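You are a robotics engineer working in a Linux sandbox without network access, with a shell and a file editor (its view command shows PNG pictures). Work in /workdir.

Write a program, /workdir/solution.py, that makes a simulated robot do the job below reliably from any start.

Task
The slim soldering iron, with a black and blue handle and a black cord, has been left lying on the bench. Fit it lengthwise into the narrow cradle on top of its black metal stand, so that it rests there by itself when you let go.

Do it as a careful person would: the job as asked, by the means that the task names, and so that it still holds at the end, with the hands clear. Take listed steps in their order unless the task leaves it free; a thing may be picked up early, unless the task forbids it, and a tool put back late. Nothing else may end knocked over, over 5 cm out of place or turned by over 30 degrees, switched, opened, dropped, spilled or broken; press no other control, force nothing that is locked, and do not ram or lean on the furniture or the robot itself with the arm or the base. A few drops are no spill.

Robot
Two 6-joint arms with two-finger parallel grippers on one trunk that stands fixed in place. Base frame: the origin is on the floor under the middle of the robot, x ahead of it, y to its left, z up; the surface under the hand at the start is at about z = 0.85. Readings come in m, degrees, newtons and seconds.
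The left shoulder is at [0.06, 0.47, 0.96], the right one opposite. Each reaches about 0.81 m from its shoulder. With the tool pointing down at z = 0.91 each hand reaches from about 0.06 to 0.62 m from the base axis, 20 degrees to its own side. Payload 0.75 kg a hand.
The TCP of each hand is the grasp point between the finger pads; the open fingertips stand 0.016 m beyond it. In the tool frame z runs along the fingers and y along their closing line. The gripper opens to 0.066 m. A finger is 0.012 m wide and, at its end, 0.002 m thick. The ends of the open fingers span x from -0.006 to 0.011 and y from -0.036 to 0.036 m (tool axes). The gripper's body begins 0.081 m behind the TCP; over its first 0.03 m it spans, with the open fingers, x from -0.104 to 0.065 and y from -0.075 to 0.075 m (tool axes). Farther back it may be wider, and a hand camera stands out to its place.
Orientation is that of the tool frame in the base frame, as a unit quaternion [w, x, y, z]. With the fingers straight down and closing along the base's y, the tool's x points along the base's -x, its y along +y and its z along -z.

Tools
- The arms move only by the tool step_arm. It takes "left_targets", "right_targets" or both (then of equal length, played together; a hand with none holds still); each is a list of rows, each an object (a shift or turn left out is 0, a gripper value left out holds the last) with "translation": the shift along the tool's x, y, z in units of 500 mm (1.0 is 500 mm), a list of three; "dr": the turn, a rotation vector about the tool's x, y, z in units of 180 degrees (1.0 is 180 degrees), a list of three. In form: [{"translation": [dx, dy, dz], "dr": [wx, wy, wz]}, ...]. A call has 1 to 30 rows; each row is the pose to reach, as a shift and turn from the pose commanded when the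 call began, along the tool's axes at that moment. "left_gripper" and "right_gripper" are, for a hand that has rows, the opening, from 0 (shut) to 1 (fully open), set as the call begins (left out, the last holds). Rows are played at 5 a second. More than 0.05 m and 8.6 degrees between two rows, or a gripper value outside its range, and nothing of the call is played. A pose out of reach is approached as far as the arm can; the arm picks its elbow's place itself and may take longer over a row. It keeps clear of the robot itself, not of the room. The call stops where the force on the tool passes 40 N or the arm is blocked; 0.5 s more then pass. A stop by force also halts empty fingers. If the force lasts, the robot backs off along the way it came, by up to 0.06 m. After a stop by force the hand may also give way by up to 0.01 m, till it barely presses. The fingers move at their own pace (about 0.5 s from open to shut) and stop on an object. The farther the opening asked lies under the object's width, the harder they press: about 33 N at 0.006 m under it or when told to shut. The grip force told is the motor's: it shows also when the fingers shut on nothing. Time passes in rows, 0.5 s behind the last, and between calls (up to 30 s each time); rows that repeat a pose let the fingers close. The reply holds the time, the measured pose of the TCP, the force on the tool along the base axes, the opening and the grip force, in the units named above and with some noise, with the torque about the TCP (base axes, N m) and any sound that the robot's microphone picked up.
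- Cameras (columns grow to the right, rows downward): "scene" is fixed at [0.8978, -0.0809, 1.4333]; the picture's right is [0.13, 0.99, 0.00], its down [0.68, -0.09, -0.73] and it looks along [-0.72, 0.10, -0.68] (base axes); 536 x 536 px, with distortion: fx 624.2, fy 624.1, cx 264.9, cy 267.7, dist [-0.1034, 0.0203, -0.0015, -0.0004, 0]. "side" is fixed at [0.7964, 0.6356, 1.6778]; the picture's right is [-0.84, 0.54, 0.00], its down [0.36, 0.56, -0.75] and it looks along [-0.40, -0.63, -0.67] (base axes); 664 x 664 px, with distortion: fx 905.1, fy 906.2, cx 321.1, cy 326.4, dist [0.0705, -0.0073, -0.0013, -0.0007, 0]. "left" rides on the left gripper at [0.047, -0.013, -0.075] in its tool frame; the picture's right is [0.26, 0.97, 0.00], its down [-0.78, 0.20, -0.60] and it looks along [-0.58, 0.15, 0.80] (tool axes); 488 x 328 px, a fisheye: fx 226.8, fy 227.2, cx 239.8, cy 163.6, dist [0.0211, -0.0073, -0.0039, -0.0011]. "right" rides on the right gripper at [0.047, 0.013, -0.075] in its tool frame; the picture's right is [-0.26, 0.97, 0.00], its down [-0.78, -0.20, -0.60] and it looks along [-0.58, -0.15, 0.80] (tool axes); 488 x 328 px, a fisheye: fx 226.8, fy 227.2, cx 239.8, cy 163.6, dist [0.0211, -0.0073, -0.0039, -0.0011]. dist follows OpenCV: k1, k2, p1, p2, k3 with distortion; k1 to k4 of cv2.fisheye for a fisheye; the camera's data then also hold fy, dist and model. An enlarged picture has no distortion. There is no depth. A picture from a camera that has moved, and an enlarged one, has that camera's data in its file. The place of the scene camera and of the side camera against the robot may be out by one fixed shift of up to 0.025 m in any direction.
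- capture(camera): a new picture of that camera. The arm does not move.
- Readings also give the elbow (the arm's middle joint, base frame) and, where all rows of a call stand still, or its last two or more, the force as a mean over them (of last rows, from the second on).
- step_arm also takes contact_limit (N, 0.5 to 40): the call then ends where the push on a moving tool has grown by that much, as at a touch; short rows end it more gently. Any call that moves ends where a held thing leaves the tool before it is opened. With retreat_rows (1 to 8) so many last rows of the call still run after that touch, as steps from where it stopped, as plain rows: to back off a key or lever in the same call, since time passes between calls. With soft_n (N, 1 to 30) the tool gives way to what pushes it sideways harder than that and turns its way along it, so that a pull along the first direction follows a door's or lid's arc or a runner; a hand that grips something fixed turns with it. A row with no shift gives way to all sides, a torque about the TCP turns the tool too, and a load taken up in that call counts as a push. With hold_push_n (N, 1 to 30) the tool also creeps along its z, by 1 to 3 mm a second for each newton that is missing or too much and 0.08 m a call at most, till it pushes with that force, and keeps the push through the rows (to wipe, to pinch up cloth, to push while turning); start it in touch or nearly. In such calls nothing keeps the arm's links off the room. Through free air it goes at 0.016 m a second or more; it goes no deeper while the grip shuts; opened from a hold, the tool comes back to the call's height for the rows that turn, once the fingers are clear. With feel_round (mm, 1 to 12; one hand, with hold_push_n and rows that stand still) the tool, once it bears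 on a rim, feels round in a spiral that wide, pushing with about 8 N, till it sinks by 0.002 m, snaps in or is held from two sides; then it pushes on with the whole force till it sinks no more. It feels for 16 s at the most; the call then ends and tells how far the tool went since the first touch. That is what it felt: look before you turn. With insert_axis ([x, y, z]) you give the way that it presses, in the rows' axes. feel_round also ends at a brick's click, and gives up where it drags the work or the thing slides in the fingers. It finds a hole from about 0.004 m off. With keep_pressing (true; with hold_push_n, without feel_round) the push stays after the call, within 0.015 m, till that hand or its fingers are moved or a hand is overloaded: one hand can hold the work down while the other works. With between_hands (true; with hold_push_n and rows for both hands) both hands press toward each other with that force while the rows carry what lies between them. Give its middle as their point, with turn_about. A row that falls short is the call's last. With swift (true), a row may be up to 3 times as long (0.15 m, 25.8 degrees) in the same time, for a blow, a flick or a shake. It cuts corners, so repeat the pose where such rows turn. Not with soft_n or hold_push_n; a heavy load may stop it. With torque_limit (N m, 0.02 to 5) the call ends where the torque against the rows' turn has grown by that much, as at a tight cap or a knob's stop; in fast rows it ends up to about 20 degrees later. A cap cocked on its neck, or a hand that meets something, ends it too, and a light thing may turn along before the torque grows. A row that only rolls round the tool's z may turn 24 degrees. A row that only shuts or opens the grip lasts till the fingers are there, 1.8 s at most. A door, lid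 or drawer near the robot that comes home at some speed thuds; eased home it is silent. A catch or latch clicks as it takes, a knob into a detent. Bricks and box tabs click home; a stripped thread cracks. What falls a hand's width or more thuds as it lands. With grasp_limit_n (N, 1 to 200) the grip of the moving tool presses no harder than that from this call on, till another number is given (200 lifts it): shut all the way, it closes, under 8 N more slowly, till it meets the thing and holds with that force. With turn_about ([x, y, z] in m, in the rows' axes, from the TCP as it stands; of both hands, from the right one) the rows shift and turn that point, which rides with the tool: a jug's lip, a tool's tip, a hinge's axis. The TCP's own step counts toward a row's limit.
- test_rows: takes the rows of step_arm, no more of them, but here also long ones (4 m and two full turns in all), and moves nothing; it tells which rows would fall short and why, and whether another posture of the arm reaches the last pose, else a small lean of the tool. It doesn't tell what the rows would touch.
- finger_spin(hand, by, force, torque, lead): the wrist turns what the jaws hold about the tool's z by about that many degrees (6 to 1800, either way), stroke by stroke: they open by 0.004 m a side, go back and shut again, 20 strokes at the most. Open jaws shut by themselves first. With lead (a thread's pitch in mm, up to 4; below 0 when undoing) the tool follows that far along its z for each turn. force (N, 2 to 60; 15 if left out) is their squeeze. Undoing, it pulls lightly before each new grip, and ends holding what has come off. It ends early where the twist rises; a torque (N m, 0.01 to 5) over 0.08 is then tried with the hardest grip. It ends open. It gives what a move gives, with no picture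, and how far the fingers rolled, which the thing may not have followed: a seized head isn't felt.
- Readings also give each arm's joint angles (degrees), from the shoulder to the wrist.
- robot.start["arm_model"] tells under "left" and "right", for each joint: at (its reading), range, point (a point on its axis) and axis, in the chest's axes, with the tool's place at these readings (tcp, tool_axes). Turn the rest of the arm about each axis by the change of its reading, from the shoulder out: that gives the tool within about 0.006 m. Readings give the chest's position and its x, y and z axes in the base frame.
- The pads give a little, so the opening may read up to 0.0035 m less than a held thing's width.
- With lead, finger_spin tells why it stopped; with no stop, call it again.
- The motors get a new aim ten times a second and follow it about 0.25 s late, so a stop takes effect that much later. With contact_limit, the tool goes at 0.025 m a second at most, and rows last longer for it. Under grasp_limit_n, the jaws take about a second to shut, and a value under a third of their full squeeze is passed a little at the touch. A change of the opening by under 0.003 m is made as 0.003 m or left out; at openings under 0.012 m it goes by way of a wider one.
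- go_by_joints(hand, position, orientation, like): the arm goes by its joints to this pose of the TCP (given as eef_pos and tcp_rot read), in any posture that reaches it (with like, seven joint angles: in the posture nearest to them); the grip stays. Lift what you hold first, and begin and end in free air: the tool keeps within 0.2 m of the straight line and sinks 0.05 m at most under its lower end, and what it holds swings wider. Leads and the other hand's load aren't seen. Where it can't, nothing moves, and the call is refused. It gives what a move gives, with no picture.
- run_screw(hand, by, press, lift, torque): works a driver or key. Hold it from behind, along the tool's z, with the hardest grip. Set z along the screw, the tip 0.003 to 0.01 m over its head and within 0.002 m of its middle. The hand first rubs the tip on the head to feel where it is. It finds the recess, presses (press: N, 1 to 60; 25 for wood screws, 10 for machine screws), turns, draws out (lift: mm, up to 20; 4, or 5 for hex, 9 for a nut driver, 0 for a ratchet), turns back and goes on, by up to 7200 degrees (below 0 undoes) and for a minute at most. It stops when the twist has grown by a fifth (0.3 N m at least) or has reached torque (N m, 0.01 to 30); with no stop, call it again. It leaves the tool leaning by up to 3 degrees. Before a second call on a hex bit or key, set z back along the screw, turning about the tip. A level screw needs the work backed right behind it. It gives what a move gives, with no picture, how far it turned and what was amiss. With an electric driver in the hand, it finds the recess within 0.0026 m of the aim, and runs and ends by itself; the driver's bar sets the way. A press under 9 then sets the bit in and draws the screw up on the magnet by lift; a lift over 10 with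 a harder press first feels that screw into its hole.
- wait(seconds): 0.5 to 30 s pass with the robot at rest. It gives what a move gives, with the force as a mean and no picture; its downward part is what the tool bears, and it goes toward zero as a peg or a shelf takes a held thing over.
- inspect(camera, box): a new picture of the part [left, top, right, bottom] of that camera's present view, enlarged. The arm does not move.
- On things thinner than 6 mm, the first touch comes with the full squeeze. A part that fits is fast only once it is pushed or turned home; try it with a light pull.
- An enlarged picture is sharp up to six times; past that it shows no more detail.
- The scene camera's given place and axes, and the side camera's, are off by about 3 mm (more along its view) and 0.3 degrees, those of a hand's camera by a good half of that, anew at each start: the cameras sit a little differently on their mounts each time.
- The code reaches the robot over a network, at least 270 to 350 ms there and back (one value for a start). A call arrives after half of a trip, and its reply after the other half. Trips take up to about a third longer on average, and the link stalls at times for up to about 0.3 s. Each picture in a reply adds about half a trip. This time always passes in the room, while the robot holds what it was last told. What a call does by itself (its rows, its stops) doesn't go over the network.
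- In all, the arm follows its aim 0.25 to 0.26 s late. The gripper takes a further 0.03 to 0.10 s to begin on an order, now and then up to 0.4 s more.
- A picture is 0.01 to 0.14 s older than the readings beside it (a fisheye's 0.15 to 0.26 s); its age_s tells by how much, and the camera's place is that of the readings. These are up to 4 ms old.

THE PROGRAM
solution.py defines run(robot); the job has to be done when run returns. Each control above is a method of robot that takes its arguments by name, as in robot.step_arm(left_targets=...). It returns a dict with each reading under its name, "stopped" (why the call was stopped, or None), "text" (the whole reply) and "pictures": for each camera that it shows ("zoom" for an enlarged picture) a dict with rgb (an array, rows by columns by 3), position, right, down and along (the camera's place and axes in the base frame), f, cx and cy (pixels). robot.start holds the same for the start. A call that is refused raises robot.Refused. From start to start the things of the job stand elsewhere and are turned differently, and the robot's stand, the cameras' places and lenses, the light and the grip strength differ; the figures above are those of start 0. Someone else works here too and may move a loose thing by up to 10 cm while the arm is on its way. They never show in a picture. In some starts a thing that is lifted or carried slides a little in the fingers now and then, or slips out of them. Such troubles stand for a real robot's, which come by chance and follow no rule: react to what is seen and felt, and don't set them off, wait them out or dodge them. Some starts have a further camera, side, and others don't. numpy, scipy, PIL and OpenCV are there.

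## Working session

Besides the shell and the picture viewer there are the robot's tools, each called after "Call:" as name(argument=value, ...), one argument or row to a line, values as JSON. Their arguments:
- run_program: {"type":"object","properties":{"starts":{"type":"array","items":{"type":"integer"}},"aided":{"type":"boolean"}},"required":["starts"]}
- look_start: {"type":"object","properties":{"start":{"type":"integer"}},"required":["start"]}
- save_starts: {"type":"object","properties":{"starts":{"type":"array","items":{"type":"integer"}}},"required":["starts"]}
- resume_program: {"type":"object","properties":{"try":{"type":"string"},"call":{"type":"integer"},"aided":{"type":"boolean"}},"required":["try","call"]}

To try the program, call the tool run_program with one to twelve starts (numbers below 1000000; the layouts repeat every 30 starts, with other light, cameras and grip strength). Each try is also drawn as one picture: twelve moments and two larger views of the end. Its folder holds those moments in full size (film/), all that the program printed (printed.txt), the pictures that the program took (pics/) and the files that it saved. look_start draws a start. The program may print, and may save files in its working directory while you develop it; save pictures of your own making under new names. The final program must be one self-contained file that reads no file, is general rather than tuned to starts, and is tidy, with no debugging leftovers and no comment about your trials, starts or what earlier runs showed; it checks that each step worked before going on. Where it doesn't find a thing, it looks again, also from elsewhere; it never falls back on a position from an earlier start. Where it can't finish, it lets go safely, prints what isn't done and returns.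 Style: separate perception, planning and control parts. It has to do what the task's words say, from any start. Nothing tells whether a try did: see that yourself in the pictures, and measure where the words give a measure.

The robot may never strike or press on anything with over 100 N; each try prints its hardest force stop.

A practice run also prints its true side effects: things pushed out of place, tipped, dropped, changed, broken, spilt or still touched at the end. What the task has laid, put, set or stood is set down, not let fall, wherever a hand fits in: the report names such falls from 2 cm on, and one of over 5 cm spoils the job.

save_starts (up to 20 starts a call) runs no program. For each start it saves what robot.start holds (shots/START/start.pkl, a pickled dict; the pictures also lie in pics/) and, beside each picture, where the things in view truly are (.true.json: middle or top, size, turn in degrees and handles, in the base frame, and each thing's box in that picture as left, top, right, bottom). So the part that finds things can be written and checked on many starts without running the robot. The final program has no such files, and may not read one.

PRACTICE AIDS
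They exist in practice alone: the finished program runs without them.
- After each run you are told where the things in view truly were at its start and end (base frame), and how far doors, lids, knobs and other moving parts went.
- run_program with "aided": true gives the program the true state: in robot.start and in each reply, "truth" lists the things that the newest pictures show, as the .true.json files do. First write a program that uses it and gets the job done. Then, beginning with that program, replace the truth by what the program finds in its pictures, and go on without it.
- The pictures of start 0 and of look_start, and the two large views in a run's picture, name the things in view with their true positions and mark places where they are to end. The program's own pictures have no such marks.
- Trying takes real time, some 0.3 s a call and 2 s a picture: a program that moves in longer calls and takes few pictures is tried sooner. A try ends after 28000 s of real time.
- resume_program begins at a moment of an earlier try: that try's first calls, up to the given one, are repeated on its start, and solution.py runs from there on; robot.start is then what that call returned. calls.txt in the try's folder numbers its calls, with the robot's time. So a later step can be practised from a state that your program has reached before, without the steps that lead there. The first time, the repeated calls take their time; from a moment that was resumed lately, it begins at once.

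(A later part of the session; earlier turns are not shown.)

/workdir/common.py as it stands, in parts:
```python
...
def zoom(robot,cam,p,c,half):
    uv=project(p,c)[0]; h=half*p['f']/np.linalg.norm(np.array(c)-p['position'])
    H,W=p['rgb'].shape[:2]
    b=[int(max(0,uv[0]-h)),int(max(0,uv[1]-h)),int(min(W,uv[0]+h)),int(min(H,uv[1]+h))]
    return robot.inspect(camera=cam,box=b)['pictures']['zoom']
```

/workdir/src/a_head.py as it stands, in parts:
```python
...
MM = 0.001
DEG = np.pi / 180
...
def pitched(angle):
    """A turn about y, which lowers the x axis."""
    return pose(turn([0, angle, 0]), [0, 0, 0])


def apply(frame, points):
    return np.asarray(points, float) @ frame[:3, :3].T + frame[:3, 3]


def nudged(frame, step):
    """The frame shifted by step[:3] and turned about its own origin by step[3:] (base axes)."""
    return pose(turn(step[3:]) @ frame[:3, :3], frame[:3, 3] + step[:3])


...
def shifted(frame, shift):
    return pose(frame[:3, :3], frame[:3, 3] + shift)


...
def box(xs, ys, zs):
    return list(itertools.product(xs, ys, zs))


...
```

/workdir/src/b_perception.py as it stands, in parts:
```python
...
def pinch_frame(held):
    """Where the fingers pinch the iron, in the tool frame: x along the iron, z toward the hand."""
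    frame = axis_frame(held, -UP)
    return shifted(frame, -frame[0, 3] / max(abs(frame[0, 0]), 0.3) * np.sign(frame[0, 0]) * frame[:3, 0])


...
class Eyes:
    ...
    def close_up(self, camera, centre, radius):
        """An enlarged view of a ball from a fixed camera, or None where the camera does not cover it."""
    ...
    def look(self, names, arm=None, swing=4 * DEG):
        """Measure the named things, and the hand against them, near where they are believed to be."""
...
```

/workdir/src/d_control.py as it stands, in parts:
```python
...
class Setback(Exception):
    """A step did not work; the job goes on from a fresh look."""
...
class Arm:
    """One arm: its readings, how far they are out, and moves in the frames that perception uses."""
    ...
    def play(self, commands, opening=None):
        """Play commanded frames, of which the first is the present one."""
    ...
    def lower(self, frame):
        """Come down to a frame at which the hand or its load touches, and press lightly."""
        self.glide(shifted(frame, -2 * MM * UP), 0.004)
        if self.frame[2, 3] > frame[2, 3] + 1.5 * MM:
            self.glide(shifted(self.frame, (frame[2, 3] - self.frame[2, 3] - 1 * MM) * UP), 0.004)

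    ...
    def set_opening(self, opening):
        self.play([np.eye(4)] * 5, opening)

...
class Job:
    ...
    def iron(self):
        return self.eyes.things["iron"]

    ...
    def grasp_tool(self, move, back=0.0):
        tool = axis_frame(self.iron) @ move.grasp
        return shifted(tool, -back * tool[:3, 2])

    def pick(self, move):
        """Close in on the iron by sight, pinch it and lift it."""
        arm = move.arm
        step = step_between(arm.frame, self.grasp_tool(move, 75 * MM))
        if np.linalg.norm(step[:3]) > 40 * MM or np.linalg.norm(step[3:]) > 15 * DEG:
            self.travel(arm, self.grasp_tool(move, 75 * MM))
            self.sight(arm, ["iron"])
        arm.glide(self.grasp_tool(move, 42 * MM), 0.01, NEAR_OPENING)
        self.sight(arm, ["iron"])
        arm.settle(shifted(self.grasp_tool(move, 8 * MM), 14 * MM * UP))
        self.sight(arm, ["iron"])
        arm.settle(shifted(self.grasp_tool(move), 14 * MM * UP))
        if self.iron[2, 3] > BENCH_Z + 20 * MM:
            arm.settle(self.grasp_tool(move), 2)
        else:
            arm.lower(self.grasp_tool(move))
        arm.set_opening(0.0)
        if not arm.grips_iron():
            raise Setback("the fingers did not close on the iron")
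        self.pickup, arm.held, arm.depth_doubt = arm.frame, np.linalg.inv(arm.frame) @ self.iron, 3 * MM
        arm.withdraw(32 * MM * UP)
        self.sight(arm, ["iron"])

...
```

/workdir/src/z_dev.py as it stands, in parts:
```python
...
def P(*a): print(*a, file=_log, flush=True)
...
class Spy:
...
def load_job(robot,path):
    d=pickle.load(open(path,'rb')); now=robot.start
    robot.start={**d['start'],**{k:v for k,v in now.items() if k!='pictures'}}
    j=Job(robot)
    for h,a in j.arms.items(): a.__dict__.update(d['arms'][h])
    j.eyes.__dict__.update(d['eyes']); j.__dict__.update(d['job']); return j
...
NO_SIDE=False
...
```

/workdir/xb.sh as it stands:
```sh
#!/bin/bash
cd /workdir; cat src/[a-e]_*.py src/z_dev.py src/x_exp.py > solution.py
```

Call:
run_program(
  starts=[1002,1033,1064,1095,1126,1157,1188,1219,1250,1281,1312,1343],
)

```text
start 1002: the program ran to its end; ended at 191 s after 110 calls; force stops 0; side effects: none; picture: runs/032_start1002/film.png
truly, at the start (base frame, m): soldering iron middle [0.53, 0.101, 0.859], turned 78.0 degrees; iron cradle top [0.48, -0.036, 0.886], turned -90.0 degrees; iron stand middle [0.48, -0.067, 0.876], turned -90.0 degrees; new carbon filter middle [0.39, -0.338, 0.856], turned 0.0 degrees; scrap tin middle [0.35, 0.4, 0.87], turned -90.0 degrees; probe cable middle [0.639, -0.178, 0.852]; oscilloscope probe middle [0.726, -0.11, 0.855], turned 0.0 degrees; reset button middle [0.615, 0.283, 0.867], slid to -0.0 (shut 0.0, open 0.002); flux brush middle [0.648, -0.31, 0.86], turned 0.0 degrees; pliers middle [0.631, -0.373, 0.858], turned 0.0 degrees
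truly, at the end (base frame, m): soldering iron middle [0.48, -0.048, 0.894], turned -93.0 degrees; iron cradle top [0.481, -0.036, 0.886], turned -91.0 degrees; scrap tin middle [0.35, 0.4, 0.87], turned -90.0 degrees; new carbon filter middle [0.39, -0.338, 0.856], turned 0.0 degrees; reset button middle [0.615, 0.283, 0.867], slid to -0.0 (shut 0.0, open 0.002); cross screwdriver middle [0.64, -0.425, 0.865], turned 0.0 degrees; iron stand middle [0.48, -0.066, 0.876], turned -91.0 degrees; flux brush middle [0.648, -0.31, 0.86], turned 0.0 degrees; probe cable middle [0.639, -0.178, 0.852]
truly, parts that move: reset button slides from 0 (shut) to 2 (open) mm: -0 at the start, -0 to -0 on the way, -0 at the end; board power switch slides from 0 (shut) to 5 (open) mm: 0 at the start, 0 to 0 on the way, 0 at the end
The iron rests in its cradle.

start 1033: the program ran to its end; ended at 188 s after 113 calls; force stops 0; side effects: none; picture: runs/032_start1033/film.png
truly, at the start (base frame, m): soldering iron middle [0.47, 0.027, 0.858], turned -43.0 degrees; iron cradle top [0.53, -0.086, 0.886], turned -90.0 degrees; new carbon filter middle [0.44, -0.388, 0.856], turned 0.0 degrees; iron stand middle [0.53, -0.117, 0.876], turned -90.0 degrees; probe cable middle [0.689, -0.228, 0.852]; pliers middle [0.681, -0.423, 0.858], turned 0.0 degrees; scrap tin middle [0.4, 0.35, 0.87], turned -90.0 degrees; flux brush middle [0.698, -0.36, 0.86], turned 0.0 degrees; cross screwdriver middle [0.69, -0.475, 0.865], turned 0.0 degrees; oscilloscope probe middle [0.776, -0.16, 0.855], turned 0.0 degrees; probe plug middle [0.813, -0.29, 0.857], turned -90.0 degrees
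truly, at the end (base frame, m): soldering iron middle [0.531, -0.106, 0.894], turned -87.0 degrees; iron cradle top [0.53, -0.086, 0.886], turned -90.0 degrees; scrap tin middle [0.4, 0.35, 0.87], turned -90.0 degrees; new carbon filter middle [0.44, -0.388, 0.856], turned 0.0 degrees; iron stand middle [0.53, -0.117, 0.876], turned -90.0 degrees; pulled capacitor middle [0.646, 0.418, 0.855], turned 105.0 degrees; reset button middle [0.665, 0.233, 0.867], slid to -0.0 (shut 0.0, open 0.002)
truly, parts that move: reset button slides from 0 (shut) to 2 (open) mm: -0 at the start, -0 to -0 on the way, -0 at the end; board power switch slides from 0 (shut) to 5 (open) mm: 0 at the start, 0 to 0 on the way, 0 at the end
The iron rests in its cradle.

start 1064: the program ran to its end; ended at 209 s after 112 calls; force stops 0; side effects: none; picture: runs/032_start1064/film.png
truly, at the start (base frame, m): soldering iron middle [0.571, 0.076, 0.859], turned 71.0 degrees; iron cradle top [0.48, -0.036, 0.886], turned -90.0 degrees; iron stand middle [0.48, -0.067, 0.876], turned -90.0 degrees; new carbon filter middle [0.39, -0.338, 0.856], turned 0.0 degrees; scrap tin middle [0.35, 0.4, 0.87], turned -90.0 degrees; pulled capacitor middle [0.61, 0.499, 0.855], turned -56.0 degrees; pulled capacitor middle [0.628, 0.523, 0.855], turned -127.0 degrees; pulled capacitor middle [0.596, 0.468, 0.855], turned 105.0 degrees; pulled capacitor middle [0.652, 0.521, 0.855], turned -131.0 degrees; pulled capacitor middle [0.621, 0.473, 0.855], turned 129.0 degrees; pulled capacitor middle [0.648, 0.498, 0.855], turned -178.0 degrees; board power switch middle [0.616, 0.433, 0.873], slid to 0.0 (shut 0.0, open 0.005); meter lead middle [0.61, 1.014, 0.854];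 probe cable middle [0.639, -0.178, 0.852]; pulled capacitor middle [0.65, 0.475, 0.855], turned -154.0 degrees; meter probe middle [0.681, 0.963, 0.855], turned 0.0 degrees
truly, at the end (base frame, m): soldering iron middle [0.48, -0.048, 0.895], turned -93.0 degrees; iron cradle top [0.48, -0.035, 0.886], turned -90.0 degrees; scrap tin middle [0.35, 0.4, 0.87], turned -90.0 degrees; new carbon filter middle [0.39, -0.338, 0.856], turned 0.0 degrees; reset button middle [0.615, 0.283, 0.867], slid to -0.0 (shut 0.0, open 0.002); pliers middle [0.631, -0.373, 0.858], turned 0.0 degrees; board power switch middle [0.616, 0.433, 0.873], slid to 0.0 (shut 0.0, open 0.005); pulled capacitor middle [0.596, 0.468, 0.855], turned 105.0 degrees; iron stand middle [0.48, -0.066, 0.876], turned -90.0 degrees; cross screwdriver middle [0.64, -0.425, 0.865], turned 0.0 degrees; pulled capacitor middle [0.61, 0.499, 0.855], turned -56.0 degrees; pulled capacitor middle [0.621, 0.473, 0.855], turned 129.0 degrees; flux brush middle [0.648, -0.31, 0.86], turned 0.0 degrees; probe cable middle [0.639, -0.178, 0.852]; pulled capacitor middle [0.628, 0.523, 0.855], turned -127.0 degrees; pulled capacitor middle [0.65, 0.475, 0.855], turned -154.0 degrees
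truly, parts that move: board power switch slides from 0 (shut) to 5 (open) mm: 0 at the start, 0 to 0 on the way, 0 at the end; reset button slides from 0 (shut) to 2 (open) mm: -0 at the start, -0 to -0 on the way, -0 at the end
The iron rests in its cradle.

start 1095: the program ran to its end; ended at 179 s after 107 calls; force stops 0; side effects: none; picture: runs/032_start1095/film.png
truly, at the start (base frame, m): soldering iron middle [0.574, 0.034, 0.859], turned -84.0 degrees; iron cradle top [0.48, -0.086, 0.886], turned -90.0 degrees; iron stand middle [0.48, -0.117, 0.876], turned -90.0 degrees; new carbon filter middle [0.39, -0.388, 0.856], turned 0.0 degrees; scrap tin middle [0.35, 0.35, 0.87], turned -90.0 degrees; meter lead middle [0.61, 0.964, 0.854]; pulled capacitor middle [0.61, 0.449, 0.855], turned -56.0 degrees; pulled capacitor middle [0.628, 0.473, 0.855], turned -127.0 degrees; meter probe middle [0.681, 0.913, 0.855], turned 0.0 degrees
truly, at the end (base frame, m): soldering iron middle [0.481, -0.098, 0.895], turned -95.0 degrees; iron cradle top [0.482, -0.085, 0.886], turned -92.0 degrees; scrap tin middle [0.35, 0.35, 0.87], turned -90.0 degrees; new carbon filter middle [0.39, -0.388, 0.856], turned 0.0 degrees; iron stand middle [0.481, -0.116, 0.876], turned -92.0 degrees; pulled capacitor middle [0.596, 0.418, 0.855], turned 105.0 degrees; board power switch middle [0.616, 0.383, 0.873], slid to 0.0 (shut 0.0, open 0.005); pulled capacitor middle [0.61, 0.449, 0.855], turned -56.0 degrees; pliers middle [0.631, -0.423, 0.858], turned 0.0 degrees; reset button middle [0.615, 0.233, 0.867], slid to -0.0 (shut 0.0, open 0.002); pulled capacitor middle [0.621, 0.423, 0.855], turned 129.0 degrees; probe cable middle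 [0.638, -0.228, 0.852]; pulled capacitor middle [0.628, 0.473, 0.855], turned -127.0 degrees; pulled capacitor middle [0.65, 0.425, 0.855], turned -154.0 degrees
truly, parts that move: board power switch slides from 0 (shut) to 5 (open) mm: 0 at the start, 0 to 0 on the way, 0 at the end; reset button slides from 0 (shut) to 2 (open) mm: -0 at the start, -0 to -0 on the way, -0 at the end
The iron rests in its cradle.

start 1126: the program ran to its end; ended at 106 s after 65 calls; force stops 0; side effects: none; picture: runs/032_start1126/film.png
truly, at the start (base frame, m): soldering iron middle [0.433, -0.029, 0.859], turned -159.0 degrees; iron cradle top [0.48, -0.136, 0.886], turned -90.0 degrees; scrap tin middle [0.35, 0.3, 0.87], turned -90.0 degrees; iron stand middle [0.48, -0.167, 0.876], turned -90.0 degrees; reset button middle [0.615, 0.183, 0.867], slid to -0.0 (shut 0.0, open 0.002); new carbon filter middle [0.39, -0.438, 0.856], turned 0.0 degrees; iron cord middle [0.72, 0.088, 0.868]; board power switch middle [0.616, 0.333, 0.873], slid to 0.0 (shut 0.0, open 0.005); pulled capacitor middle [0.596, 0.368, 0.855], turned 105.0 degrees; soldering mat middle [0.751, -0.029, 0.852], turned -90.0 degrees; probe cable middle [0.638, -0.278, 0.852]; pulled capacitor middle [0.621, 0.373, 0.855], turned 129.0 degrees; circuit board middle [0.717, 0.256, 0.863], turned -90.0 degrees
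truly, at the end (base frame, m): soldering iron middle [0.48, -0.148, 0.894], turned -93.0 degrees; iron cradle top [0.481, -0.136, 0.886], turned -91.0 degrees; scrap tin middle [0.35, 0.3, 0.87], turned -90.0 degrees; new carbon filter middle [0.39, -0.438, 0.856], turned 0.0 degrees; iron stand middle [0.48, -0.166, 0.876], turned -91.0 degrees; pulled capacitor middle [0.596, 0.368, 0.855], turned 105.0 degrees; board power switch middle [0.616, 0.333, 0.873], slid to 0.0 (shut 0.0, open 0.005); pulled capacitor middle [0.61, 0.399, 0.855], turned -56.0 degrees; pulled capacitor middle [0.621, 0.373, 0.855], turned 129.0 degrees; pulled capacitor middle [0.628, 0.423, 0.855], turned -127.0 degrees; reset button middle [0.615, 0.183, 0.867], slid to -0.0 (shut 0.0, open 0.002); pulled capacitor middle [0.65, 0.375, 0.855], turned -154.0 degrees; pulled capacitor middle [0.648, 0.398, 0.855], turned -178.0 degrees; probe cable middle [0.638, -0.278, 0.852]; pliers middle [0.631, -0.473, 0.858], turned 0.0 degrees; pulled capacitor middle [0.652, 0.42, 0.855], turned -131.0 degrees
truly, parts that move: reset button slides from 0 (shut) to 2 (open) mm: -0 at the start, -0 to -0 on the way, -0 at the end; board power switch slides from 0 (shut) to 5 (open) mm: 0 at the start, 0 to 0 on the way, 0 at the end
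The iron rests in its cradle.

start 1157: the program ran to its end; ended at 199 s after 116 calls; force stops 0; side effects: none; picture: runs/032_start1157/film.png
truly, at the start (base frame, m): soldering iron middle [0.647, -0.098, 0.859], turned 60.0 degrees; iron cradle top [0.53, -0.136, 0.886], turned -90.0 degrees; new carbon filter middle [0.44, -0.438, 0.856], turned 0.0 degrees; scrap tin middle [0.4, 0.3, 0.87], turned -90.0 degrees; iron stand middle [0.53, -0.167, 0.876], turned -90.0 degrees; probe cable middle [0.689, -0.278, 0.852]; reset button middle [0.665, 0.183, 0.867], slid to -0.0 (shut 0.0, open 0.002); pliers middle [0.681, -0.473, 0.858], turned 0.0 degrees; flux brush middle [0.698, -0.41, 0.86], turned 0.0 degrees; cross screwdriver middle [0.69, -0.525, 0.865], turned 0.0 degrees; oscilloscope probe middle [0.776, -0.21, 0.855], turned 0.0 degrees
truly, at the end (base frame, m): soldering iron middle [0.529, -0.156, 0.894], turned -91.0 degrees; iron cradle top [0.53, -0.136, 0.886], turned -90.0 degrees; scrap tin middle [0.4, 0.3, 0.87], turned -90.0 degrees; new carbon filter middle [0.44, -0.438, 0.856], turned 0.0 degrees; iron stand middle [0.53, -0.167, 0.876], turned -90.0 degrees
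truly, parts that move: reset button slides from 0 (shut) to 2 (open) mm: -0 at the start, -0 to -0 on the way, -0 at the end; board power switch slides from 0 (shut) to 5 (open) mm: 0 at the start, 0 to 0 on the way, 0 at the end
The iron rests in its cradle.

start 1188: the program ran to its end; ended at 183 s after 110 calls; force stops 0; side effects: none; picture: runs/032_start1188/film.png
truly, at the start (base frame, m): soldering iron middle [0.617, 0.03, 0.859], turned -77.0 degrees; iron cradle top [0.48, -0.086, 0.886], turned -90.0 degrees; iron stand middle [0.48, -0.117, 0.876], turned -90.0 degrees; new carbon filter middle [0.39, -0.388, 0.856], turned 0.0 degrees; scrap tin middle [0.35, 0.35, 0.87], turned -90.0 degrees; pulled capacitor middle [0.61, 0.449, 0.855], turned -56.0 degrees; meter lead middle [0.61, 0.964, 0.854]; pulled capacitor middle [0.628, 0.473, 0.855], turned -127.0 degrees; meter probe middle [0.681, 0.913, 0.855], turned 0.0 degrees
truly, at the end (base frame, m): soldering iron middle [0.482, -0.097, 0.894], turned -96.0 degrees; iron cradle top [0.483, -0.084, 0.886], turned -93.0 degrees; scrap tin middle [0.35, 0.35, 0.87], turned -90.0 degrees; new carbon filter middle [0.39, -0.388, 0.856], turned 0.0 degrees; iron stand middle [0.481, -0.115, 0.876], turned -93.0 degrees; pulled capacitor middle [0.596, 0.418, 0.855], turned 105.0 degrees; board power switch middle [0.616, 0.383, 0.873], slid to 0.0 (shut 0.0, open 0.005); pulled capacitor middle [0.61, 0.449, 0.855], turned -56.0 degrees; pulled capacitor middle [0.621, 0.423, 0.855], turned 129.0 degrees; reset button middle [0.615, 0.233, 0.867], slid to -0.0 (shut 0.0, open 0.002); pliers middle [0.631, -0.423, 0.858], turned 0.0 degrees; pulled capacitor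 middle [0.628, 0.473, 0.855], turned -127.0 degrees; probe cable middle [0.638, -0.228, 0.852]; pulled capacitor middle [0.65, 0.425, 0.855], turned -154.0 degrees; pulled capacitor middle [0.648, 0.448, 0.855], turned -178.0 degrees; flux brush middle [0.648, -0.36, 0.86], turned 0.0 degrees
truly, parts that move: board power switch slides from 0 (shut) to 5 (open) mm: 0 at the start, 0 to 0 on the way, 0 at the end; reset button slides from 0 (shut) to 2 (open) mm: -0 at the start, -0 to -0 on the way, -0 at the end
The iron rests in its cradle.

start 1219: the program ran to its end; ended at 109 s after 64 calls; force stops 0; side effects: none; picture: runs/032_start1219/film.png
truly, at the start (base frame, m): soldering iron middle [0.511, 0.0, 0.859], turned 164.0 degrees; iron cradle top [0.53, -0.136, 0.886], turned -90.0 degrees; new carbon filter middle [0.44, -0.438, 0.856], turned 0.0 degrees; iron stand middle [0.53, -0.167, 0.876], turned -90.0 degrees; scrap tin middle [0.4, 0.3, 0.87], turned -90.0 degrees; probe cable middle [0.689, -0.278, 0.852]
truly, at the end (base frame, m): soldering iron middle [0.531, -0.147, 0.894], turned -94.0 degrees; iron cradle top [0.532, -0.135, 0.886], turned -92.0 degrees; scrap tin middle [0.4, 0.3, 0.87], turned -90.0 degrees; new carbon filter middle [0.44, -0.438, 0.856], turned 0.0 degrees; iron stand middle [0.531, -0.165, 0.876], turned -92.0 degrees
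truly, parts that move: reset button slides from 0 (shut) to 2 (open) mm: -0 at the start, -0 to -0 on the way, -0 at the end; board power switch slides from 0 (shut) to 5 (open) mm: 0 at the start, 0 to 0 on the way, 0 at the end
The iron rests in its cradle.

start 1250: the program ran to its end; ended at 179 s after 107 calls; force stops 0; side effects: none; picture: runs/032_start1250/film.png
truly, at the start (base frame, m): soldering iron middle [0.569, 0.087, 0.859], turned 132.0 degrees; iron cradle top [0.48, -0.086, 0.886], turned -90.0 degrees; iron stand middle [0.48, -0.117, 0.876], turned -90.0 degrees; scrap tin middle [0.35, 0.35, 0.87], turned -90.0 degrees; new carbon filter middle [0.39, -0.388, 0.856], turned 0.0 degrees; reset button middle [0.615, 0.233, 0.867], slid to -0.0 (shut 0.0, open 0.002)
truly, at the end (base frame, m): soldering iron middle [0.483, -0.097, 0.894], turned -100.0 degrees; iron cradle top [0.486, -0.084, 0.886], turned -97.0 degrees; scrap tin middle [0.35, 0.35, 0.87], turned -90.0 degrees; new carbon filter middle [0.39, -0.388, 0.856], turned 0.0 degrees; iron stand middle [0.482, -0.115, 0.876], turned -97.0 degrees; pulled capacitor middle [0.596, 0.418, 0.855], turned 105.0 degrees; board power switch middle [0.616, 0.383, 0.873], slid to 0.0 (shut 0.0, open 0.005); pulled capacitor middle [0.61, 0.449, 0.855], turned -56.0 degrees; pliers middle [0.631, -0.423, 0.858], turned 0.0 degrees; reset button middle [0.615, 0.233, 0.867], slid to -0.0 (shut 0.0, open 0.002); pulled capacitor middle [0.621, 0.423, 0.855], turned 129.0 degrees; probe cable middle [0.638, -0.228, 0.852]; cross screwdriver middle [0.64, -0.475, 0.865], turned 0.0 degrees
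truly, parts that move: reset button slides from 0 (shut) to 2 (open) mm: -0 at the start, -0 to -0 on the way, -0 at the end; board power switch slides from 0 (shut) to 5 (open) mm: 0 at the start, 0 to 0 on the way, 0 at the end; temperature dial turns from 0 (shut) to 270 (open) degrees: 0 at the start, 0 to 0 on the way, 0 at the end
The iron rests in its cradle.

start 1281: the program ran to its end; ended at 104 s after 63 calls; force stops 0; side effects: none; picture: runs/032_start1281/film.png
truly, at the start (base frame, m): soldering iron middle [0.584, -0.098, 0.859], turned 73.0 degrees; iron cradle top [0.48, -0.136, 0.886], turned -90.0 degrees; iron stand middle [0.48, -0.167, 0.876], turned -90.0 degrees; scrap tin middle [0.35, 0.3, 0.87], turned -90.0 degrees; new carbon filter middle [0.39, -0.438, 0.856], turned 0.0 degrees; soldering mat middle [0.752, -0.029, 0.852], turned -90.0 degrees; circuit board middle [0.717, 0.256, 0.863], turned -90.0 degrees
truly, at the end (base frame, m): soldering iron middle [0.481, -0.15, 0.895], turned -88.0 degrees; iron cradle top [0.481, -0.135, 0.886], turned -90.0 degrees; scrap tin middle [0.35, 0.3, 0.87], turned -90.0 degrees; new carbon filter middle [0.39, -0.438, 0.856], turned 0.0 degrees; iron stand middle [0.481, -0.166, 0.876], turned -90.0 degrees; probe cable middle [0.639, -0.278, 0.852]; pliers middle [0.631, -0.473, 0.858], turned 0.0 degrees; flux brush middle [0.648, -0.41, 0.86], turned 0.0 degrees
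truly, parts that move: reset button slides from 0 (shut) to 2 (open) mm: -0 at the start, -0 to -0 on the way, -0 at the end
The iron rests in its cradle.

start 1312: the program ran to its end; ended at 188 s after 113 calls; force stops 0; side effects: none; picture: runs/032_start1312/film.png
truly, at the start (base frame, m): soldering iron middle [0.464, 0.113, 0.858], turned -16.0 degrees; iron cradle top [0.48, -0.086, 0.886], turned -90.0 degrees; iron stand middle [0.48, -0.117, 0.876], turned -90.0 degrees; scrap tin middle [0.35, 0.35, 0.87], turned -90.0 degrees; new carbon filter middle [0.39, -0.388, 0.856], turned 0.0 degrees; reset button middle [0.615, 0.233, 0.867], slid to -0.0 (shut 0.0, open 0.002); iron cord middle [0.671, 0.164, 0.874]
truly, at the end (base frame, m): soldering iron middle [0.481, -0.098, 0.894], turned -88.0 degrees; iron cradle top [0.481, -0.086, 0.886], turned -90.0 degrees; scrap tin middle [0.35, 0.35, 0.87], turned -90.0 degrees; new carbon filter middle [0.39, -0.388, 0.856], turned 0.0 degrees; iron stand middle [0.48, -0.116, 0.876], turned -90.0 degrees; reset button middle [0.615, 0.233, 0.867], slid to -0.0 (shut 0.0, open 0.002); pliers middle [0.631, -0.423, 0.858], turned 0.0 degrees; cross screwdriver middle [0.64, -0.475, 0.865], turned 0.0 degrees; probe cable middle [0.638, -0.228, 0.852]; flux brush middle [0.648, -0.36, 0.86], turned 0.0 degrees
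truly, parts that move: reset button slides from 0 (shut) to 2 (open) mm: -0 at the start, -0 to -0 on the way, -0 at the end
The iron rests in its cradle.

start 1343: the program ran to its end; ended at 203 s after 116 calls; force stops 0; side effects: none; picture: runs/032_start1343/film.png
truly, at the start (base frame, m): soldering iron middle [0.497, 0.068, 0.859], turned 78.0 degrees; iron cradle top [0.53, -0.086, 0.886], turned -90.0 degrees; iron stand middle [0.53, -0.117, 0.876], turned -90.0 degrees; new carbon filter middle [0.44, -0.388, 0.856], turned 0.0 degrees; scrap tin middle [0.4, 0.35, 0.87], turned -90.0 degrees; probe cable middle [0.689, -0.228, 0.852]
truly, at the end (base frame, m): soldering iron middle [0.531, -0.099, 0.894], turned -87.0 degrees; iron cradle top [0.53, -0.086, 0.886], turned -90.0 degrees; scrap tin middle [0.4, 0.35, 0.87], turned -90.0 degrees; new carbon filter middle [0.44, -0.388, 0.856], turned 0.0 degrees; iron stand middle [0.53, -0.117, 0.876], turned -90.0 degrees; pliers middle [0.681, -0.423, 0.858], turned 0.0 degrees; cross screwdriver middle [0.69, -0.475, 0.865], turned 0.0 degrees
truly, parts that move: reset button slides from 0 (shut) to 2 (open) mm: -0 at the start, -0 to -0 on the way, -0 at the end
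The iron rests in its cradle.
```

```bash
cd /workdir && mkdir -p src_v2 && cp src/*.py src_v2/ && python3 summ.py 032 | grep -v "^   P\|held"; for f in runs/032*/log.txt; do echo -n "${f:14:4} "; grep -c "si\.st" $f | tr '\n' ' '; awk '/^PLAN/{p=1} p&&/^     iron/{print $0; exit}' $f | cut -c1-50 | tr '\n' ' ';  grep -m1 " err " $f | cut -c1-50; done; grep -h "station" runs/032_start1002/log.txt | grep -o "w 1.*" | head -20
```

```text
== 032_start1002 The iron rests in its cradle. calls 110
    rel seat -4.1 y[-0.8 -0.7] z[0.5 0.6]
    end al -3.7 y[-1.   0.6] z[0.4 0.4] st -90
== 032_start1033 The iron rests in its cradle. calls 113
    rel seat -3.6 y[0.7 0.6] z[-0.3 -0.5]
    end al 3.8 y[ 1.3 -0.8] z[ 0.4 -0.2] st -90
== 032_start1064 The iron rests in its cradle. calls 112
    rel seat -4.2 y[0.2 0.4] z[1.8 1.3]
    end al -3.6 y[-0.8  0.7] z[1.6 0.1] st -90
== 032_start1095 The iron rests in its cradle. calls 107
    rel seat -4.3 y[-0.1  0.3] z[1.1 0.8]
    end al -3.9 y[-1.   0.7] z[1.9 0.2] st -92
== 032_start1126 The iron rests in its cradle. calls 65
    rel seat -4.5 y[0.2 0.3] z[1.  0.6]
    end al -3.5 y[-1.1  1. ] z[0.8 0.4] st -91
== 032_start1157 The iron rests in its cradle. calls 116
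    rel seat -4.2 y[0.3 0.4] z[0.6 0.5]
    end al 3.9 y[-0.9 -0.1] z[0.5 0.3] st -90
== 032_start1188 The iron rests in its cradle. calls 110
    rel seat -4.1 y[0.7 1. ] z[0.6 0.7]
    end al -3.6 y[-1.3  0.5] z[0.7 0.4] st -93
== 032_start1219 The iron rests in its cradle. calls 64
    rel seat -4.7 y[0.3 0.5] z[1.3 0.9]
    end al -3.5 y[-1.4  0.7] z[0.  1.3] st -91
== 032_start1250 The iron rests in its cradle. calls 107
    rel seat -4.0 y[0.5 1. ] z[1.5 1.1]
    end al -3.2 y[-1.2  0.8] z[ 0.3 -0. ] st -97
== 032_start1281 The iron rests in its cradle. calls 63
    rel seat -4.1 y[1.1 0.8] z[2.3 2.5]
    end al -0.9 y[ 0.7 -1.5] z[0.4 2.9] st -90
== 032_start1312 The iron rests in its cradle. calls 113
    rel seat -4.8 y[0.8 0.3] z[-1.7 -0.3]
    end al -3.7 y[ 0.8 -1.2] z[ 0.1 -0.2] st -90
== 032_start1343 The iron rests in its cradle. calls 116
    rel seat -4.3 y[ 0.  -0.3] z[0.7 0.6]
    end al -2.9 y[ 1.  -1.2] z[0.4 0.1] st -90
1002 12      iron [527.6  96.6 858.5] y78.3 t1.7      iron [527.7  96.9 858.5] y78.3 t1.7 err [ 0.5
1033 12      iron [465.5  52.8 858.6] y-42.7 t0.2      iron [465.5  52.9 858.5] y-42.8 t0.1 err [ 7.
1064 13      iron [548.8  62.9 858.3] y70.5 t-0.1      iron [548.8  63.2 858.1] y70.8 t-0.4 err [-15
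1095 12      iron [586.4  41.6 858.8] y-83.3 t-0.2      iron [586.4  41.7 858.7] y-83.3 t0.1 err [15.
1126 8      iron [455.4 -25.6 858.7] y-159.3 t-0.4      iron [455.3 -25.5 858.4] y-159.2 t-0.1 err [ 
1157 12      iron [ 647.3 -105.5  859. ] y60.4 t0.2      iron [ 647.3 -105.5  858.7] y60.5 t0.3 err [7
1188 12      iron [605.8  26.7 859.2] y-77.0 t-0.2      iron [605.8  26.7 859. ] y-76.9 t-0.1 err [ -
1219 8      iron [534.1 -13.2 858.8] y164.3 t-0.4      iron [533.9 -13.2 858.5] y164.3 t-0.6 err [ 6
1250 13      iron [576.1  64.5 859.2] y131.7 t0.3      iron [576.1  64.7 858.7] y131.7 t0.3 err [-2.
1281 8      iron [ 587.  -122.1  858.7] y72.5 t-0.2      iron [ 587.  -122.1  858.6] y72.4 t0.0 err [ 
1312 12      iron [449.2 131.7 858.9] y-16.3 t0.3      iron [449.1 131.9 858.7] y-16.2 t0.2 err [ 3.
1343 13      iron [494.8  63.2 858.7] y78.2 t0.2      iron [494.8  63.4 858.5] y78.3 t0.0 err [-0.4
w 1.4 dd 0.0
w 10.2 station 11.6 y -1.1 depth -0.6 pitch 19.3 skew 1.2 dd 1.3
w 10.2 station 10.2 y -1.3 depth -1.8 pitch 23.8 skew 1.3 dd 1.1
w 12.4 station -2.0 y -1.0 depth 0.2 pitch 15.1 skew 2.4 dd 1.4
w 12.1 station -1.1 y -1.0 depth 1.7 pitch 17.0 skew 3.0 dd 0.6
w 12.1 station -1.5 y -0.6 depth 1.8 pitch 17.5 skew 2.9 dd 0.5
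w 12.1 station -1.7 y -0.7 depth 1.9 pitch 17.5 skew 2.7 dd 0.4
w 12.1 station -1.2 y -0.9 depth 2.1 pitch 17.5 skew 2.7 dd 0.4
```

```bash
cd /workdir && cat > t_depth.py <<'EOF'
import re,glob,sys
for f in sorted(sum((glob.glob(f'runs/{p}*/log.txt') for p in sys.argv[1:]),[])):
    L=open(f).read().split('\n')
    for i,l in enumerate(L):
        if l.startswith('> pick'):
            plan=re.search(r'cost \S+ (f\S+ p\S+ r-?\d+)',L[i-1]).group(1)
            j=next((k for k in range(i+1,len(L)) if L[k].startswith(('> ','SETB'))),None)
            seg=L[i:j]; fits=[k for k,x in enumerate(seg) if x.startswith('     iron')]
            if len(fits)<3: continue
            gos=[x for x in seg[fits[-2]:fits[-1]] if ' go' in x]
            k2=next((k for k in range(j+1,len(L)) if L[k].startswith('> let_go')),len(L))
            ds=[float(re.search(r'depth (\S+)',x).group(1)) for x in [seg[fits[-1]]]+L[j:k2] if 'depth' in x]
            w=re.search(r' w (\S+)',seg[fits[-1]]).group(1)
            low=[g for g in gos if float(re.findall(r'-?[\d.]+',g.split('[')[1])[2])<0]
            d=' '.join('dz%s off%s Fz%s el%s'%(re.findall(r'-?[\d.]+',g.split('[')[1])[2],re.findall(r'-?[\d.]+',g.split('[')[2])[2],re.findall(r'-?\d+',g.split('[')[3])[2],re.search(r'el (\d+)',g).group(1)) for g in low[-2:])
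            print(f[5:8],f[14:-8],plan,'w',w,'depth',ds[0],ds[-1],d)
EOF
python3 t_depth.py 030 031 032 | sort -k10 -n | awk 'NR<=26 || NR%8==0'; python3 t_depth.py 030 031 032 | wc -l
```

```text
032 1002 f1 p20 r-5 w 10.2 depth -0.6 -1.8 dz-16.5 off9.7 Fz13 el53 dz-8.7 off8.8 Fz18 el54
031 71 f1 p36 r10 w 13.9 depth 1.7 -0.9 dz-15.9 off7.1 Fz12 el49 dz-6.1 off5.9 Fz9 el49
032 1250 f1 p20 r-15 w 14.0 depth 1.0 -0.2 dz-15.8 off6.2 Fz9 el47 dz-5.2 off5.4 Fz7 el49
030 31 f1 p24 r15 w 13.1 depth 2.3 -0.1 dz-16.3 off5.6 Fz16 el51 dz-4.6 off4.9 Fz10 el52
030 47 f1 p4 r-15 w 11.3 depth 1.0 0.6 dz-16.3 off7.4 Fz6 el46 dz-6.4 off6.4 Fz13 el46
030 47 f1 p-16 r-15 w 14.2 depth 1.2 0.9 dz-16.5 off8.6 Fz15 el38 dz-7.6 off7.7 Fz7 el40
031 66 f1 p28 r-10 w 14.0 depth 2.4 1.3 dz-16.8 off5.4 Fz12 el45 dz-4.4 off4.3 Fz9 el46
031 70 f1 p20 r-15 w 14.0 depth 2.4 1.3 dz-20. off6.5 Fz14 el47 dz-5.5 off5.3 Fz12 el48
030 39 f1 p12 r-35 w 13.8 depth 2.3 1.4 dz-15.5 off4.5 Fz7 el41 dz-3.5 off4.2 Fz4 el42
031 64 f1 p16 r-15 w 12.4 depth 1.9 1.8 dz-15.4 off6.8 Fz13 el48 dz-5.8 off5.7 Fz13 el50
030 57 f1 p20 r-15 w 12.8 depth 3.1 2.1 dz-18.7 off5.2 Fz17 el48 dz-4.2 off4.3 Fz13 el49
032 1002 f1 p16 r-20 w 12.4 depth 0.2 2.1 dz-15.2 off8.3 Fz16 el47 dz-7.3 off7.5 Fz11 el48
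031 62 f1 p20 r5 w 13.7 depth 4.8 2.2 dz-6.6 off5.9 Fz1 el50 dz-4.9 off4.9 Fz8 el51
032 1033 f1 p20 r5 w 13.0 depth 5.7 2.2 dz-12.6 off4. Fz12 el53 dz-3. off2.9 Fz9 el54
030 58 f1 p28 r5 w 13.8 depth 3.1 2.5 dz-11.6 off5.3 Fz13 el53 dz-4.3 off4.5 Fz11 el54
032 1157 f1 p-16 r-15 w 13.9 depth 2.4 2.5 dz-19. off5.9 Fz5 el41 dz-4.9 off4.9 Fz10 el42
032 1157 f1 p4 r-15 w 11.2 depth 2.5 2.6 dz-19.6 off6. Fz17 el49 dz-5. off5.3 Fz8 el50
031 71 f1 p24 r-5 w 13.4 depth 3.4 2.7 dz-14.2 off6.1 Fz9 el48 dz-5.1 off5.1 Fz11 el48
031 65 f1 p-4 r15 w 13.9 depth 3.9 2.8 dz-12.1 off5.8 Fz18 el52 dz-4.8 off4.7 Fz14 el52
032 1219 f1 p16 r-20 w 13.3 depth 2.2 2.9 dz-21.1 off6.6 Fz14 el46 dz-5.6 off5.9 Fz9 el46
032 1033 f-1 p-16 r-0 w 13.9 depth 5.4 3.2 dz-15.5 off6.5 Fz16 el79 dz-5.5 off5.4 Fz20 el80
032 1064 f1 p24 r-15 w 10.1 depth 4.5 3.2 dz-17.2 off4.5 Fz7 el50 dz-3.5 off3.6 Fz8 el52
031 66 f1 p32 r-0 w 13.8 depth 4.0 3.3 dz-16.3 off4.6 Fz11 el59 dz-3.6 off3.6 Fz8 el61
032 1312 f1 p16 r5 w 12.5 depth 5.1 3.3 dz-16.5 off6.3 Fz14 el49 dz-5.3 off5.3 Fz13 el50
032 1343 f1 p28 r-5 w 13.8 depth 4.4 3.4 dz-14.7 off4.5 Fz12 el56 dz-3.5 off3.7 Fz9 el57
030 58 f1 p28 r-5 w 12.5 depth 6.4 3.8 dz-4. off0. Fz-2 el41 dz-16. off2.7 Fz10 el41
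030 38 f1 p28 r-5 w 13.1 depth 6.1 4.4 dz-5. off-0.5 Fz-1 el42 dz-15.5 off3.4 Fz2 el44
032 1095 f1 p-32 r5 w 13.9 depth 5.9 5.3 dz-18.1 off3.8 Fz9 el51 dz-2.8 off2.9 Fz6 el51
032 1188 f1 p20 r-0 w 12.5 depth 7.2 6.2 dz-5.6 off-2.1 Fz4 el54 dz-17.8 off2.7 Fz8 el54
031 85 f1 p16 r5 w 10.9 depth 7.8 8.4 dz-8. off3.5 Fz5 el49 dz-19.5 off1.7 Fz15 el51
59
```

```bash
cd /workdir && awk '/> pick/{n++} n==1' runs/032_start1002/log.txt | head -22 | cut -c1-220; sed -n 14,34p runs/032_start1002/calls.txt | cut -c1-100
```

```text
> pick c18
       l go1 [  3.3 -16.1 -35.2] 4.3 off [ 1.2 -1.1 -0.6] 0.4 F[ 3 -1  6] el 52 wr -76
 fit12 c22 t39 sc.ir=0.94/0.81 si.ir=0.73/0.84 le.ir=0.89/0.59
     iron [527.7  96.9 858.6] y78.3 t1.6 err [ 1.8 13.1  4.9][-1.5  0.1  1.9] w 27.9 station 14.3 y -2.9 depth -31.8 pitch 20.6 skew 0.5 dd 0.0
       l go1 [ -2.  -10.2 -14.7] 0.9 off [0.4 0.3 0.7] 0.4 F[-18  13   0] el 51 wr -75
 fit13 c26 t44 sc.ir=0.93/0.03 si.ir=0.60/0.81 le.ir=0.90/0.69
     iron [527.9  96.9 859. ] y78.7 t0.8 err [ 2.3 12.4  3.3][-2.3  0.2  2.2] w 27.9 station 8.9 y -2.0 depth -15.2 pitch 20.4 skew -0.3 dd 0.0
       l go1 [-0.6 -2.1 -6.4] 0.5 off [-0.3 -0.1  0.5] 0.5 F[14 -8  4] el 52 wr -75
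       l go1 [  0.3   0.1 -16.5] 0.5 off [ 0.5 -0.5  9.7] 1.0 F[-10   8  13] el 53 wr -75
       l go1 [ 0.   0.  -8.7] 0.0 off [ 0.4 -0.2  8.8] 0.9 F[11 -6 18] el 54 wr -75
       l go1 [ 0.  0. 32.] 0.0 off [ -0.3   2.4 -17.7] 1.3 F[-6  3 -8] el 52 wr -74
       l go1 [ 0.3 -2.4 17.7] 1.3 off [-0.5  0.2 -5.2] 0.6 F[ 0  0 -9] el 50 wr -74
 fit14 c35 t60 sc.ir=0.92/0.71 si.ir=0.77/0.91 le.ir=0.90/0.84
     iron [528.   94.7 886. ] y78.2 t0.4 err [ 2.1 12.1  2.9][-1.2  0.1  2.8] w 10.2 station 11.6 y -1.1 depth -0.6 pitch 19.3 skew 1.2 dd 1.3
> set_down c35
       l go29 [-125.7  -67.1   24.4] 124.5 off [ 0.2 -0.3  2.8] 1.0 F[ 3 -3  6] el 55 wr 83
 fit15 c39 t70 sc.st=0.92/0.71 si.st=0.84/0.50
     iron [528.   94.7 886. ] y78.2 t0.4
     seat inf y[inf inf] z[inf inf] sd[2.6 2.6 1.5] stand [481.3 -25.4 850. ] y-89.9 t0.1
       l go1 [ -0.2   0.3 -24.8] 1.0 off [-0.4  0.5 -0.4] 0.3 F[ 3 -5  5] el 58 wr 84
 fit16 c43 t75 sc.ir=0.82/0.97 si.ir=0.96/0.60 le.ir=0.80/0.93
     iron [417.8  52.1 878.7] y-157.6 t7.2 err [ 0.7 14.5 -3.9][-1.7  2.6  2.6] w 10.2 station 10.2 y -1.3 depth -1.8 pitch 23.8 skew 1.3 dd 1.1
14 30.2 s inspect
15 30.8 s inspect
16 32.3 s inspect
17 32.9 s inspect
18 33.5 s capture
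19 39.3 s step_arm
20 39.7 s inspect
21 40.2 s inspect
22 40.8 s capture
23 43.8 s step_arm
24 44.1 s inspect
25 44.7 s inspect
26 45.3 s capture
27 47.9 s step_arm
28 50.6 s step_arm
29 52.9 s step_arm
30 54.7 s step_arm
31 57.4 s step_arm
32 59.6 s step_arm
33 60.0 s inspect
34 60.5 s inspect
```

```bash
cd /workdir && cat > src/x_exp.py <<'EOF'
def run(robot):
    robot=Spy(robot); j=load_job(robot,'/workdir/runs/032_start1002/job018.pkl'); arm=j.arms['left']
    arm.error=np.r_[np.array([2.3,12.4,3.3])*MM,np.array([-2.3,.2,2.2])*DEG]; arm.corrected_at=arm.reading
    c=j.iron[:3,3]+j.iron[:3,0]*.012
    for cam in ('scene','side'): j.eyes.close_up(cam,c,.03)
    j.eyes.look(['iron'],arm)
    print(apply(arm.frame,np.array(box((-6,8),(-14,14),(16,)))*MM)*1e3)
EOF
./xb.sh; ls runs/032_start1002/*.pkl | grep job
```

```text
runs/032_start1002/job018.pkl
runs/032_start1002/job035.pkl
runs/032_start1002/job045.pkl
runs/032_start1002/job064.pkl
runs/032_start1002/job085.pkl
runs/032_start1002/job101.pkl
```

Call:
resume_program(
  try="032_start1002",
  call=29,
  aided=true,
)

```text
start 1002: the program ran to its end; ended at 56 s after 5 calls; force stops 0; side effects: iron cord is still touched; picture: runs/033_start1002/film.png
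truly, at the start (base frame, m): soldering iron middle [0.53, 0.101, 0.859], turned 78.0 degrees; iron cradle top [0.48, -0.036, 0.886], turned -90.0 degrees; iron stand middle [0.48, -0.067, 0.876], turned -90.0 degrees; new carbon filter middle [0.39, -0.338, 0.856], turned 0.0 degrees; scrap tin middle [0.35, 0.4, 0.87], turned -90.0 degrees; probe cable middle [0.639, -0.178, 0.852]; oscilloscope probe middle [0.726, -0.11, 0.855], turned 0.0 degrees; reset button middle [0.615, 0.283, 0.867], slid to -0.0 (shut 0.0, open 0.002); flux brush middle [0.648, -0.31, 0.86], turned 0.0 degrees; pliers middle [0.631, -0.373, 0.858], turned 0.0 degrees
truly, at the end (base frame, m): soldering iron middle [0.531, 0.101, 0.859], turned 78.0 degrees; iron cradle top [0.48, -0.036, 0.886], turned -90.0 degrees; iron stand middle [0.48, -0.067, 0.876], turned -90.0 degrees; iron cord middle [0.697, 0.143, 0.871]; reset button middle [0.615, 0.283, 0.867], slid to -0.0 (shut 0.0, open 0.002); soldering mat middle [0.752, 0.071, 0.852], turned -90.0 degrees; new carbon filter middle [0.39, -0.338, 0.856], turned 0.0 degrees; oscilloscope probe middle [0.726, -0.11, 0.855], turned 0.0 degrees; probe cable middle [0.639, -0.178, 0.852]; circuit board middle [0.717, 0.356, 0.863], turned -90.0 degrees; scrap tin middle [0.35, 0.4, 0.87], turned -90.0 degrees; brass wool pot middle [0.905, 0.015, 0.867], turned -90.0 degrees; pliers middle [0.631, -0.373, 0.858], turned 0.0 degrees; glass middle [0.921, 0.171, 0.891], turned -90.0 degrees; cross screwdriver middle [0.64, -0.425, 0.865], turned 0.0 degrees; solder wick spool middle [0.8, -0.205, 0.854], turned -90.0 degrees
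truly, parts that move: reset button slides from 0 (shut) to 2 (open) mm: -0 at the start, -0 to -0 on the way, -0 at the end
[[517.6 104.  860.4]
 [545.   99.  863.5]
 [520.5 116.7 855.4]
 [547.9 111.7 858.5]]
```

```bash
cd /workdir && cat runs/033_start1002/log.txt | cut -c1-200; ls runs/033_start1002/pics; python3 -c "
import cv2,glob,numpy as np
F=sorted(glob.glob('runs/033_start1002/pics/*zoom.png'))[-4:]
cv2.imwrite('view/pics.png',np.hstack([cv2.resize(cv2.imread(f),(480,480)) for f in F]))"
```

```text
 fit1 c5 t0 sc.ir=0.86/0.03 si.irx0.12/0.37 le.ir=0.83/0.51
     iron [528.4  96.9 858.7] y78.7 t0.3 err [ 2.4 12.3  1.8][-3.1  0.4  2.3] w 29.1 station 10.3 y -2.2 depth -0.8 pitch 21.2 skew 1.0 dd 0.0 TRUE [526.7  85.6 861.8] y78.0 t-10.0
037_zoom.json
037_zoom.png
038_zoom.json
038_zoom.png
039_zoom.json
039_zoom.png
040_zoom.json
040_zoom.png
041_left.json
041_left.png
```

View /workdir/view/pics.png

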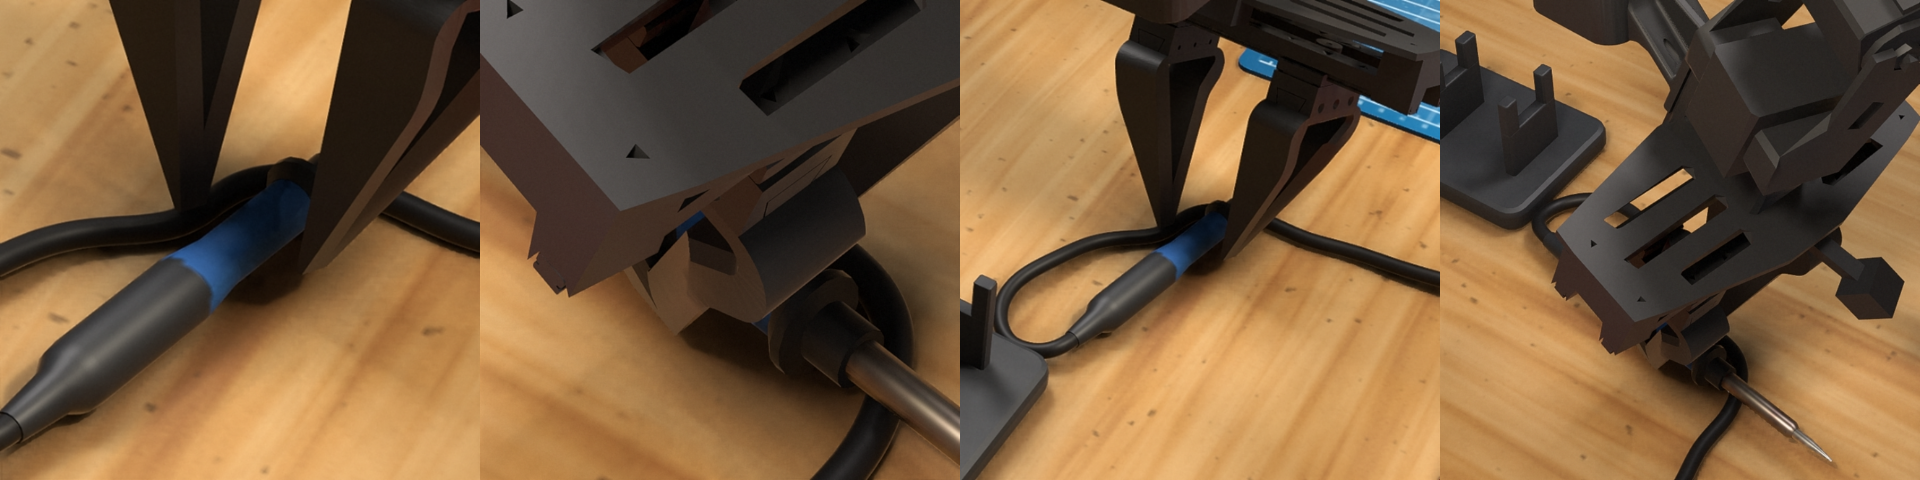

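```bash
cd /workdir && python3 - <<'EOF'
p='src/d_control.py'; s=open(p).read()
s=s.replace('''            arm.lower(self.grasp_tool(move))
        arm.set_opening(0.0)
''','''            arm.lower(self.grasp_tool(move))
            arm.set_opening(17 * MM)    # a leaning hand sinks on as its lower finger comes in
        arm.set_opening(0.0)
''')
open(p,'w').write(s)
EOF
cat > src/x_exp.py <<'EOF'
import os
def next_fault():
    q=open('/workdir/queue/faults').read().split()
    for k,f in enumerate(q):
        try: os.mkdir(f'/workdir/queue/taken{k}'); return k,f
        except FileExistsError: pass
    return 0,'none'
_k,FAULT=next_fault(); _rng=np.random.default_rng(_k+int(time.time())); _done=[]
if FAULT.endswith('-ns'): NO_SIDE=True; FAULT=FAULT[:-3]
def fake_move(j,name,d):
    a=_rng.uniform(0,7); j.eyes.things[name]=nudged(j.eyes.things[name],np.r_[d*np.cos(a),d*np.sin(a),0,0,0,_rng.normal()*.2]); P('FAULT',FAULT,d,a); print('FAULT',FAULT,round(d,3))
def drop(arm):
    held=arm.held; Arm.play(arm,[np.eye(4)]*3,.03); Arm.play(arm,[np.eye(4)]*5,0.); P('FAULT',FAULT); print('FAULT',FAULT)
def hook(name,fn):
    g=getattr(Job,name)
    def w(self,*a,**k):
        if not _done and fn(self,*a)!='later': _done.append(1)
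        return g(self,*a,**k)
    setattr(Job,name,w)
if FAULT=='iron': hook('plan',lambda j,*a:fake_move(j,'iron',_rng.uniform(.03,.1)))
if FAULT=='ironlate': hook('pick',lambda j,*a:fake_move(j,'iron',_rng.uniform(.02,.06)))
if FAULT=='stand': hook('plan',lambda j,*a:fake_move(j,'stand',_rng.uniform(.03,.1)))
if FAULT=='standlate': hook('seat',lambda j,*a:fake_move(j,'stand',_rng.uniform(.03,.1)))
if FAULT=='slide':
    def slide(j,arm):
        p=pinch_frame(arm.held); arm.held=shifted(p@pitched(_rng.choice([-1,1])*20*DEG)@np.linalg.inv(p)@arm.held,arm.held[:3,0]*_rng.choice([-.012,.012])); print('FAULT slide')
    hook('seat',slide)
if FAULT.startswith('drop'):
    share=float(FAULT[4:]); _f=Arm.follow
    def f2(self,frames,*a,**k):
        if not _done and self.held is not None and len(frames)>6 and _seating:
            _done.append(1); _f(self,frames[:max(1,int(len(frames)*share))],*a,**k); drop(self); raise Setback('the hand was stopped (thing left)')
        return _f(self,frames,*a,**k)
    Arm.follow=f2; _seating=[]; _s=Job.seat
    def s2(self,arm): _seating.append(1); return _s(self,arm)
    Job.seat=s2
EOF
./xb.sh; rm -rf queue/taken*; echo "iron stand standlate ironlate-ns slide drop0.5 drop1.0 drop0.8-ns" > queue/faults
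```

```text
(no output)
```

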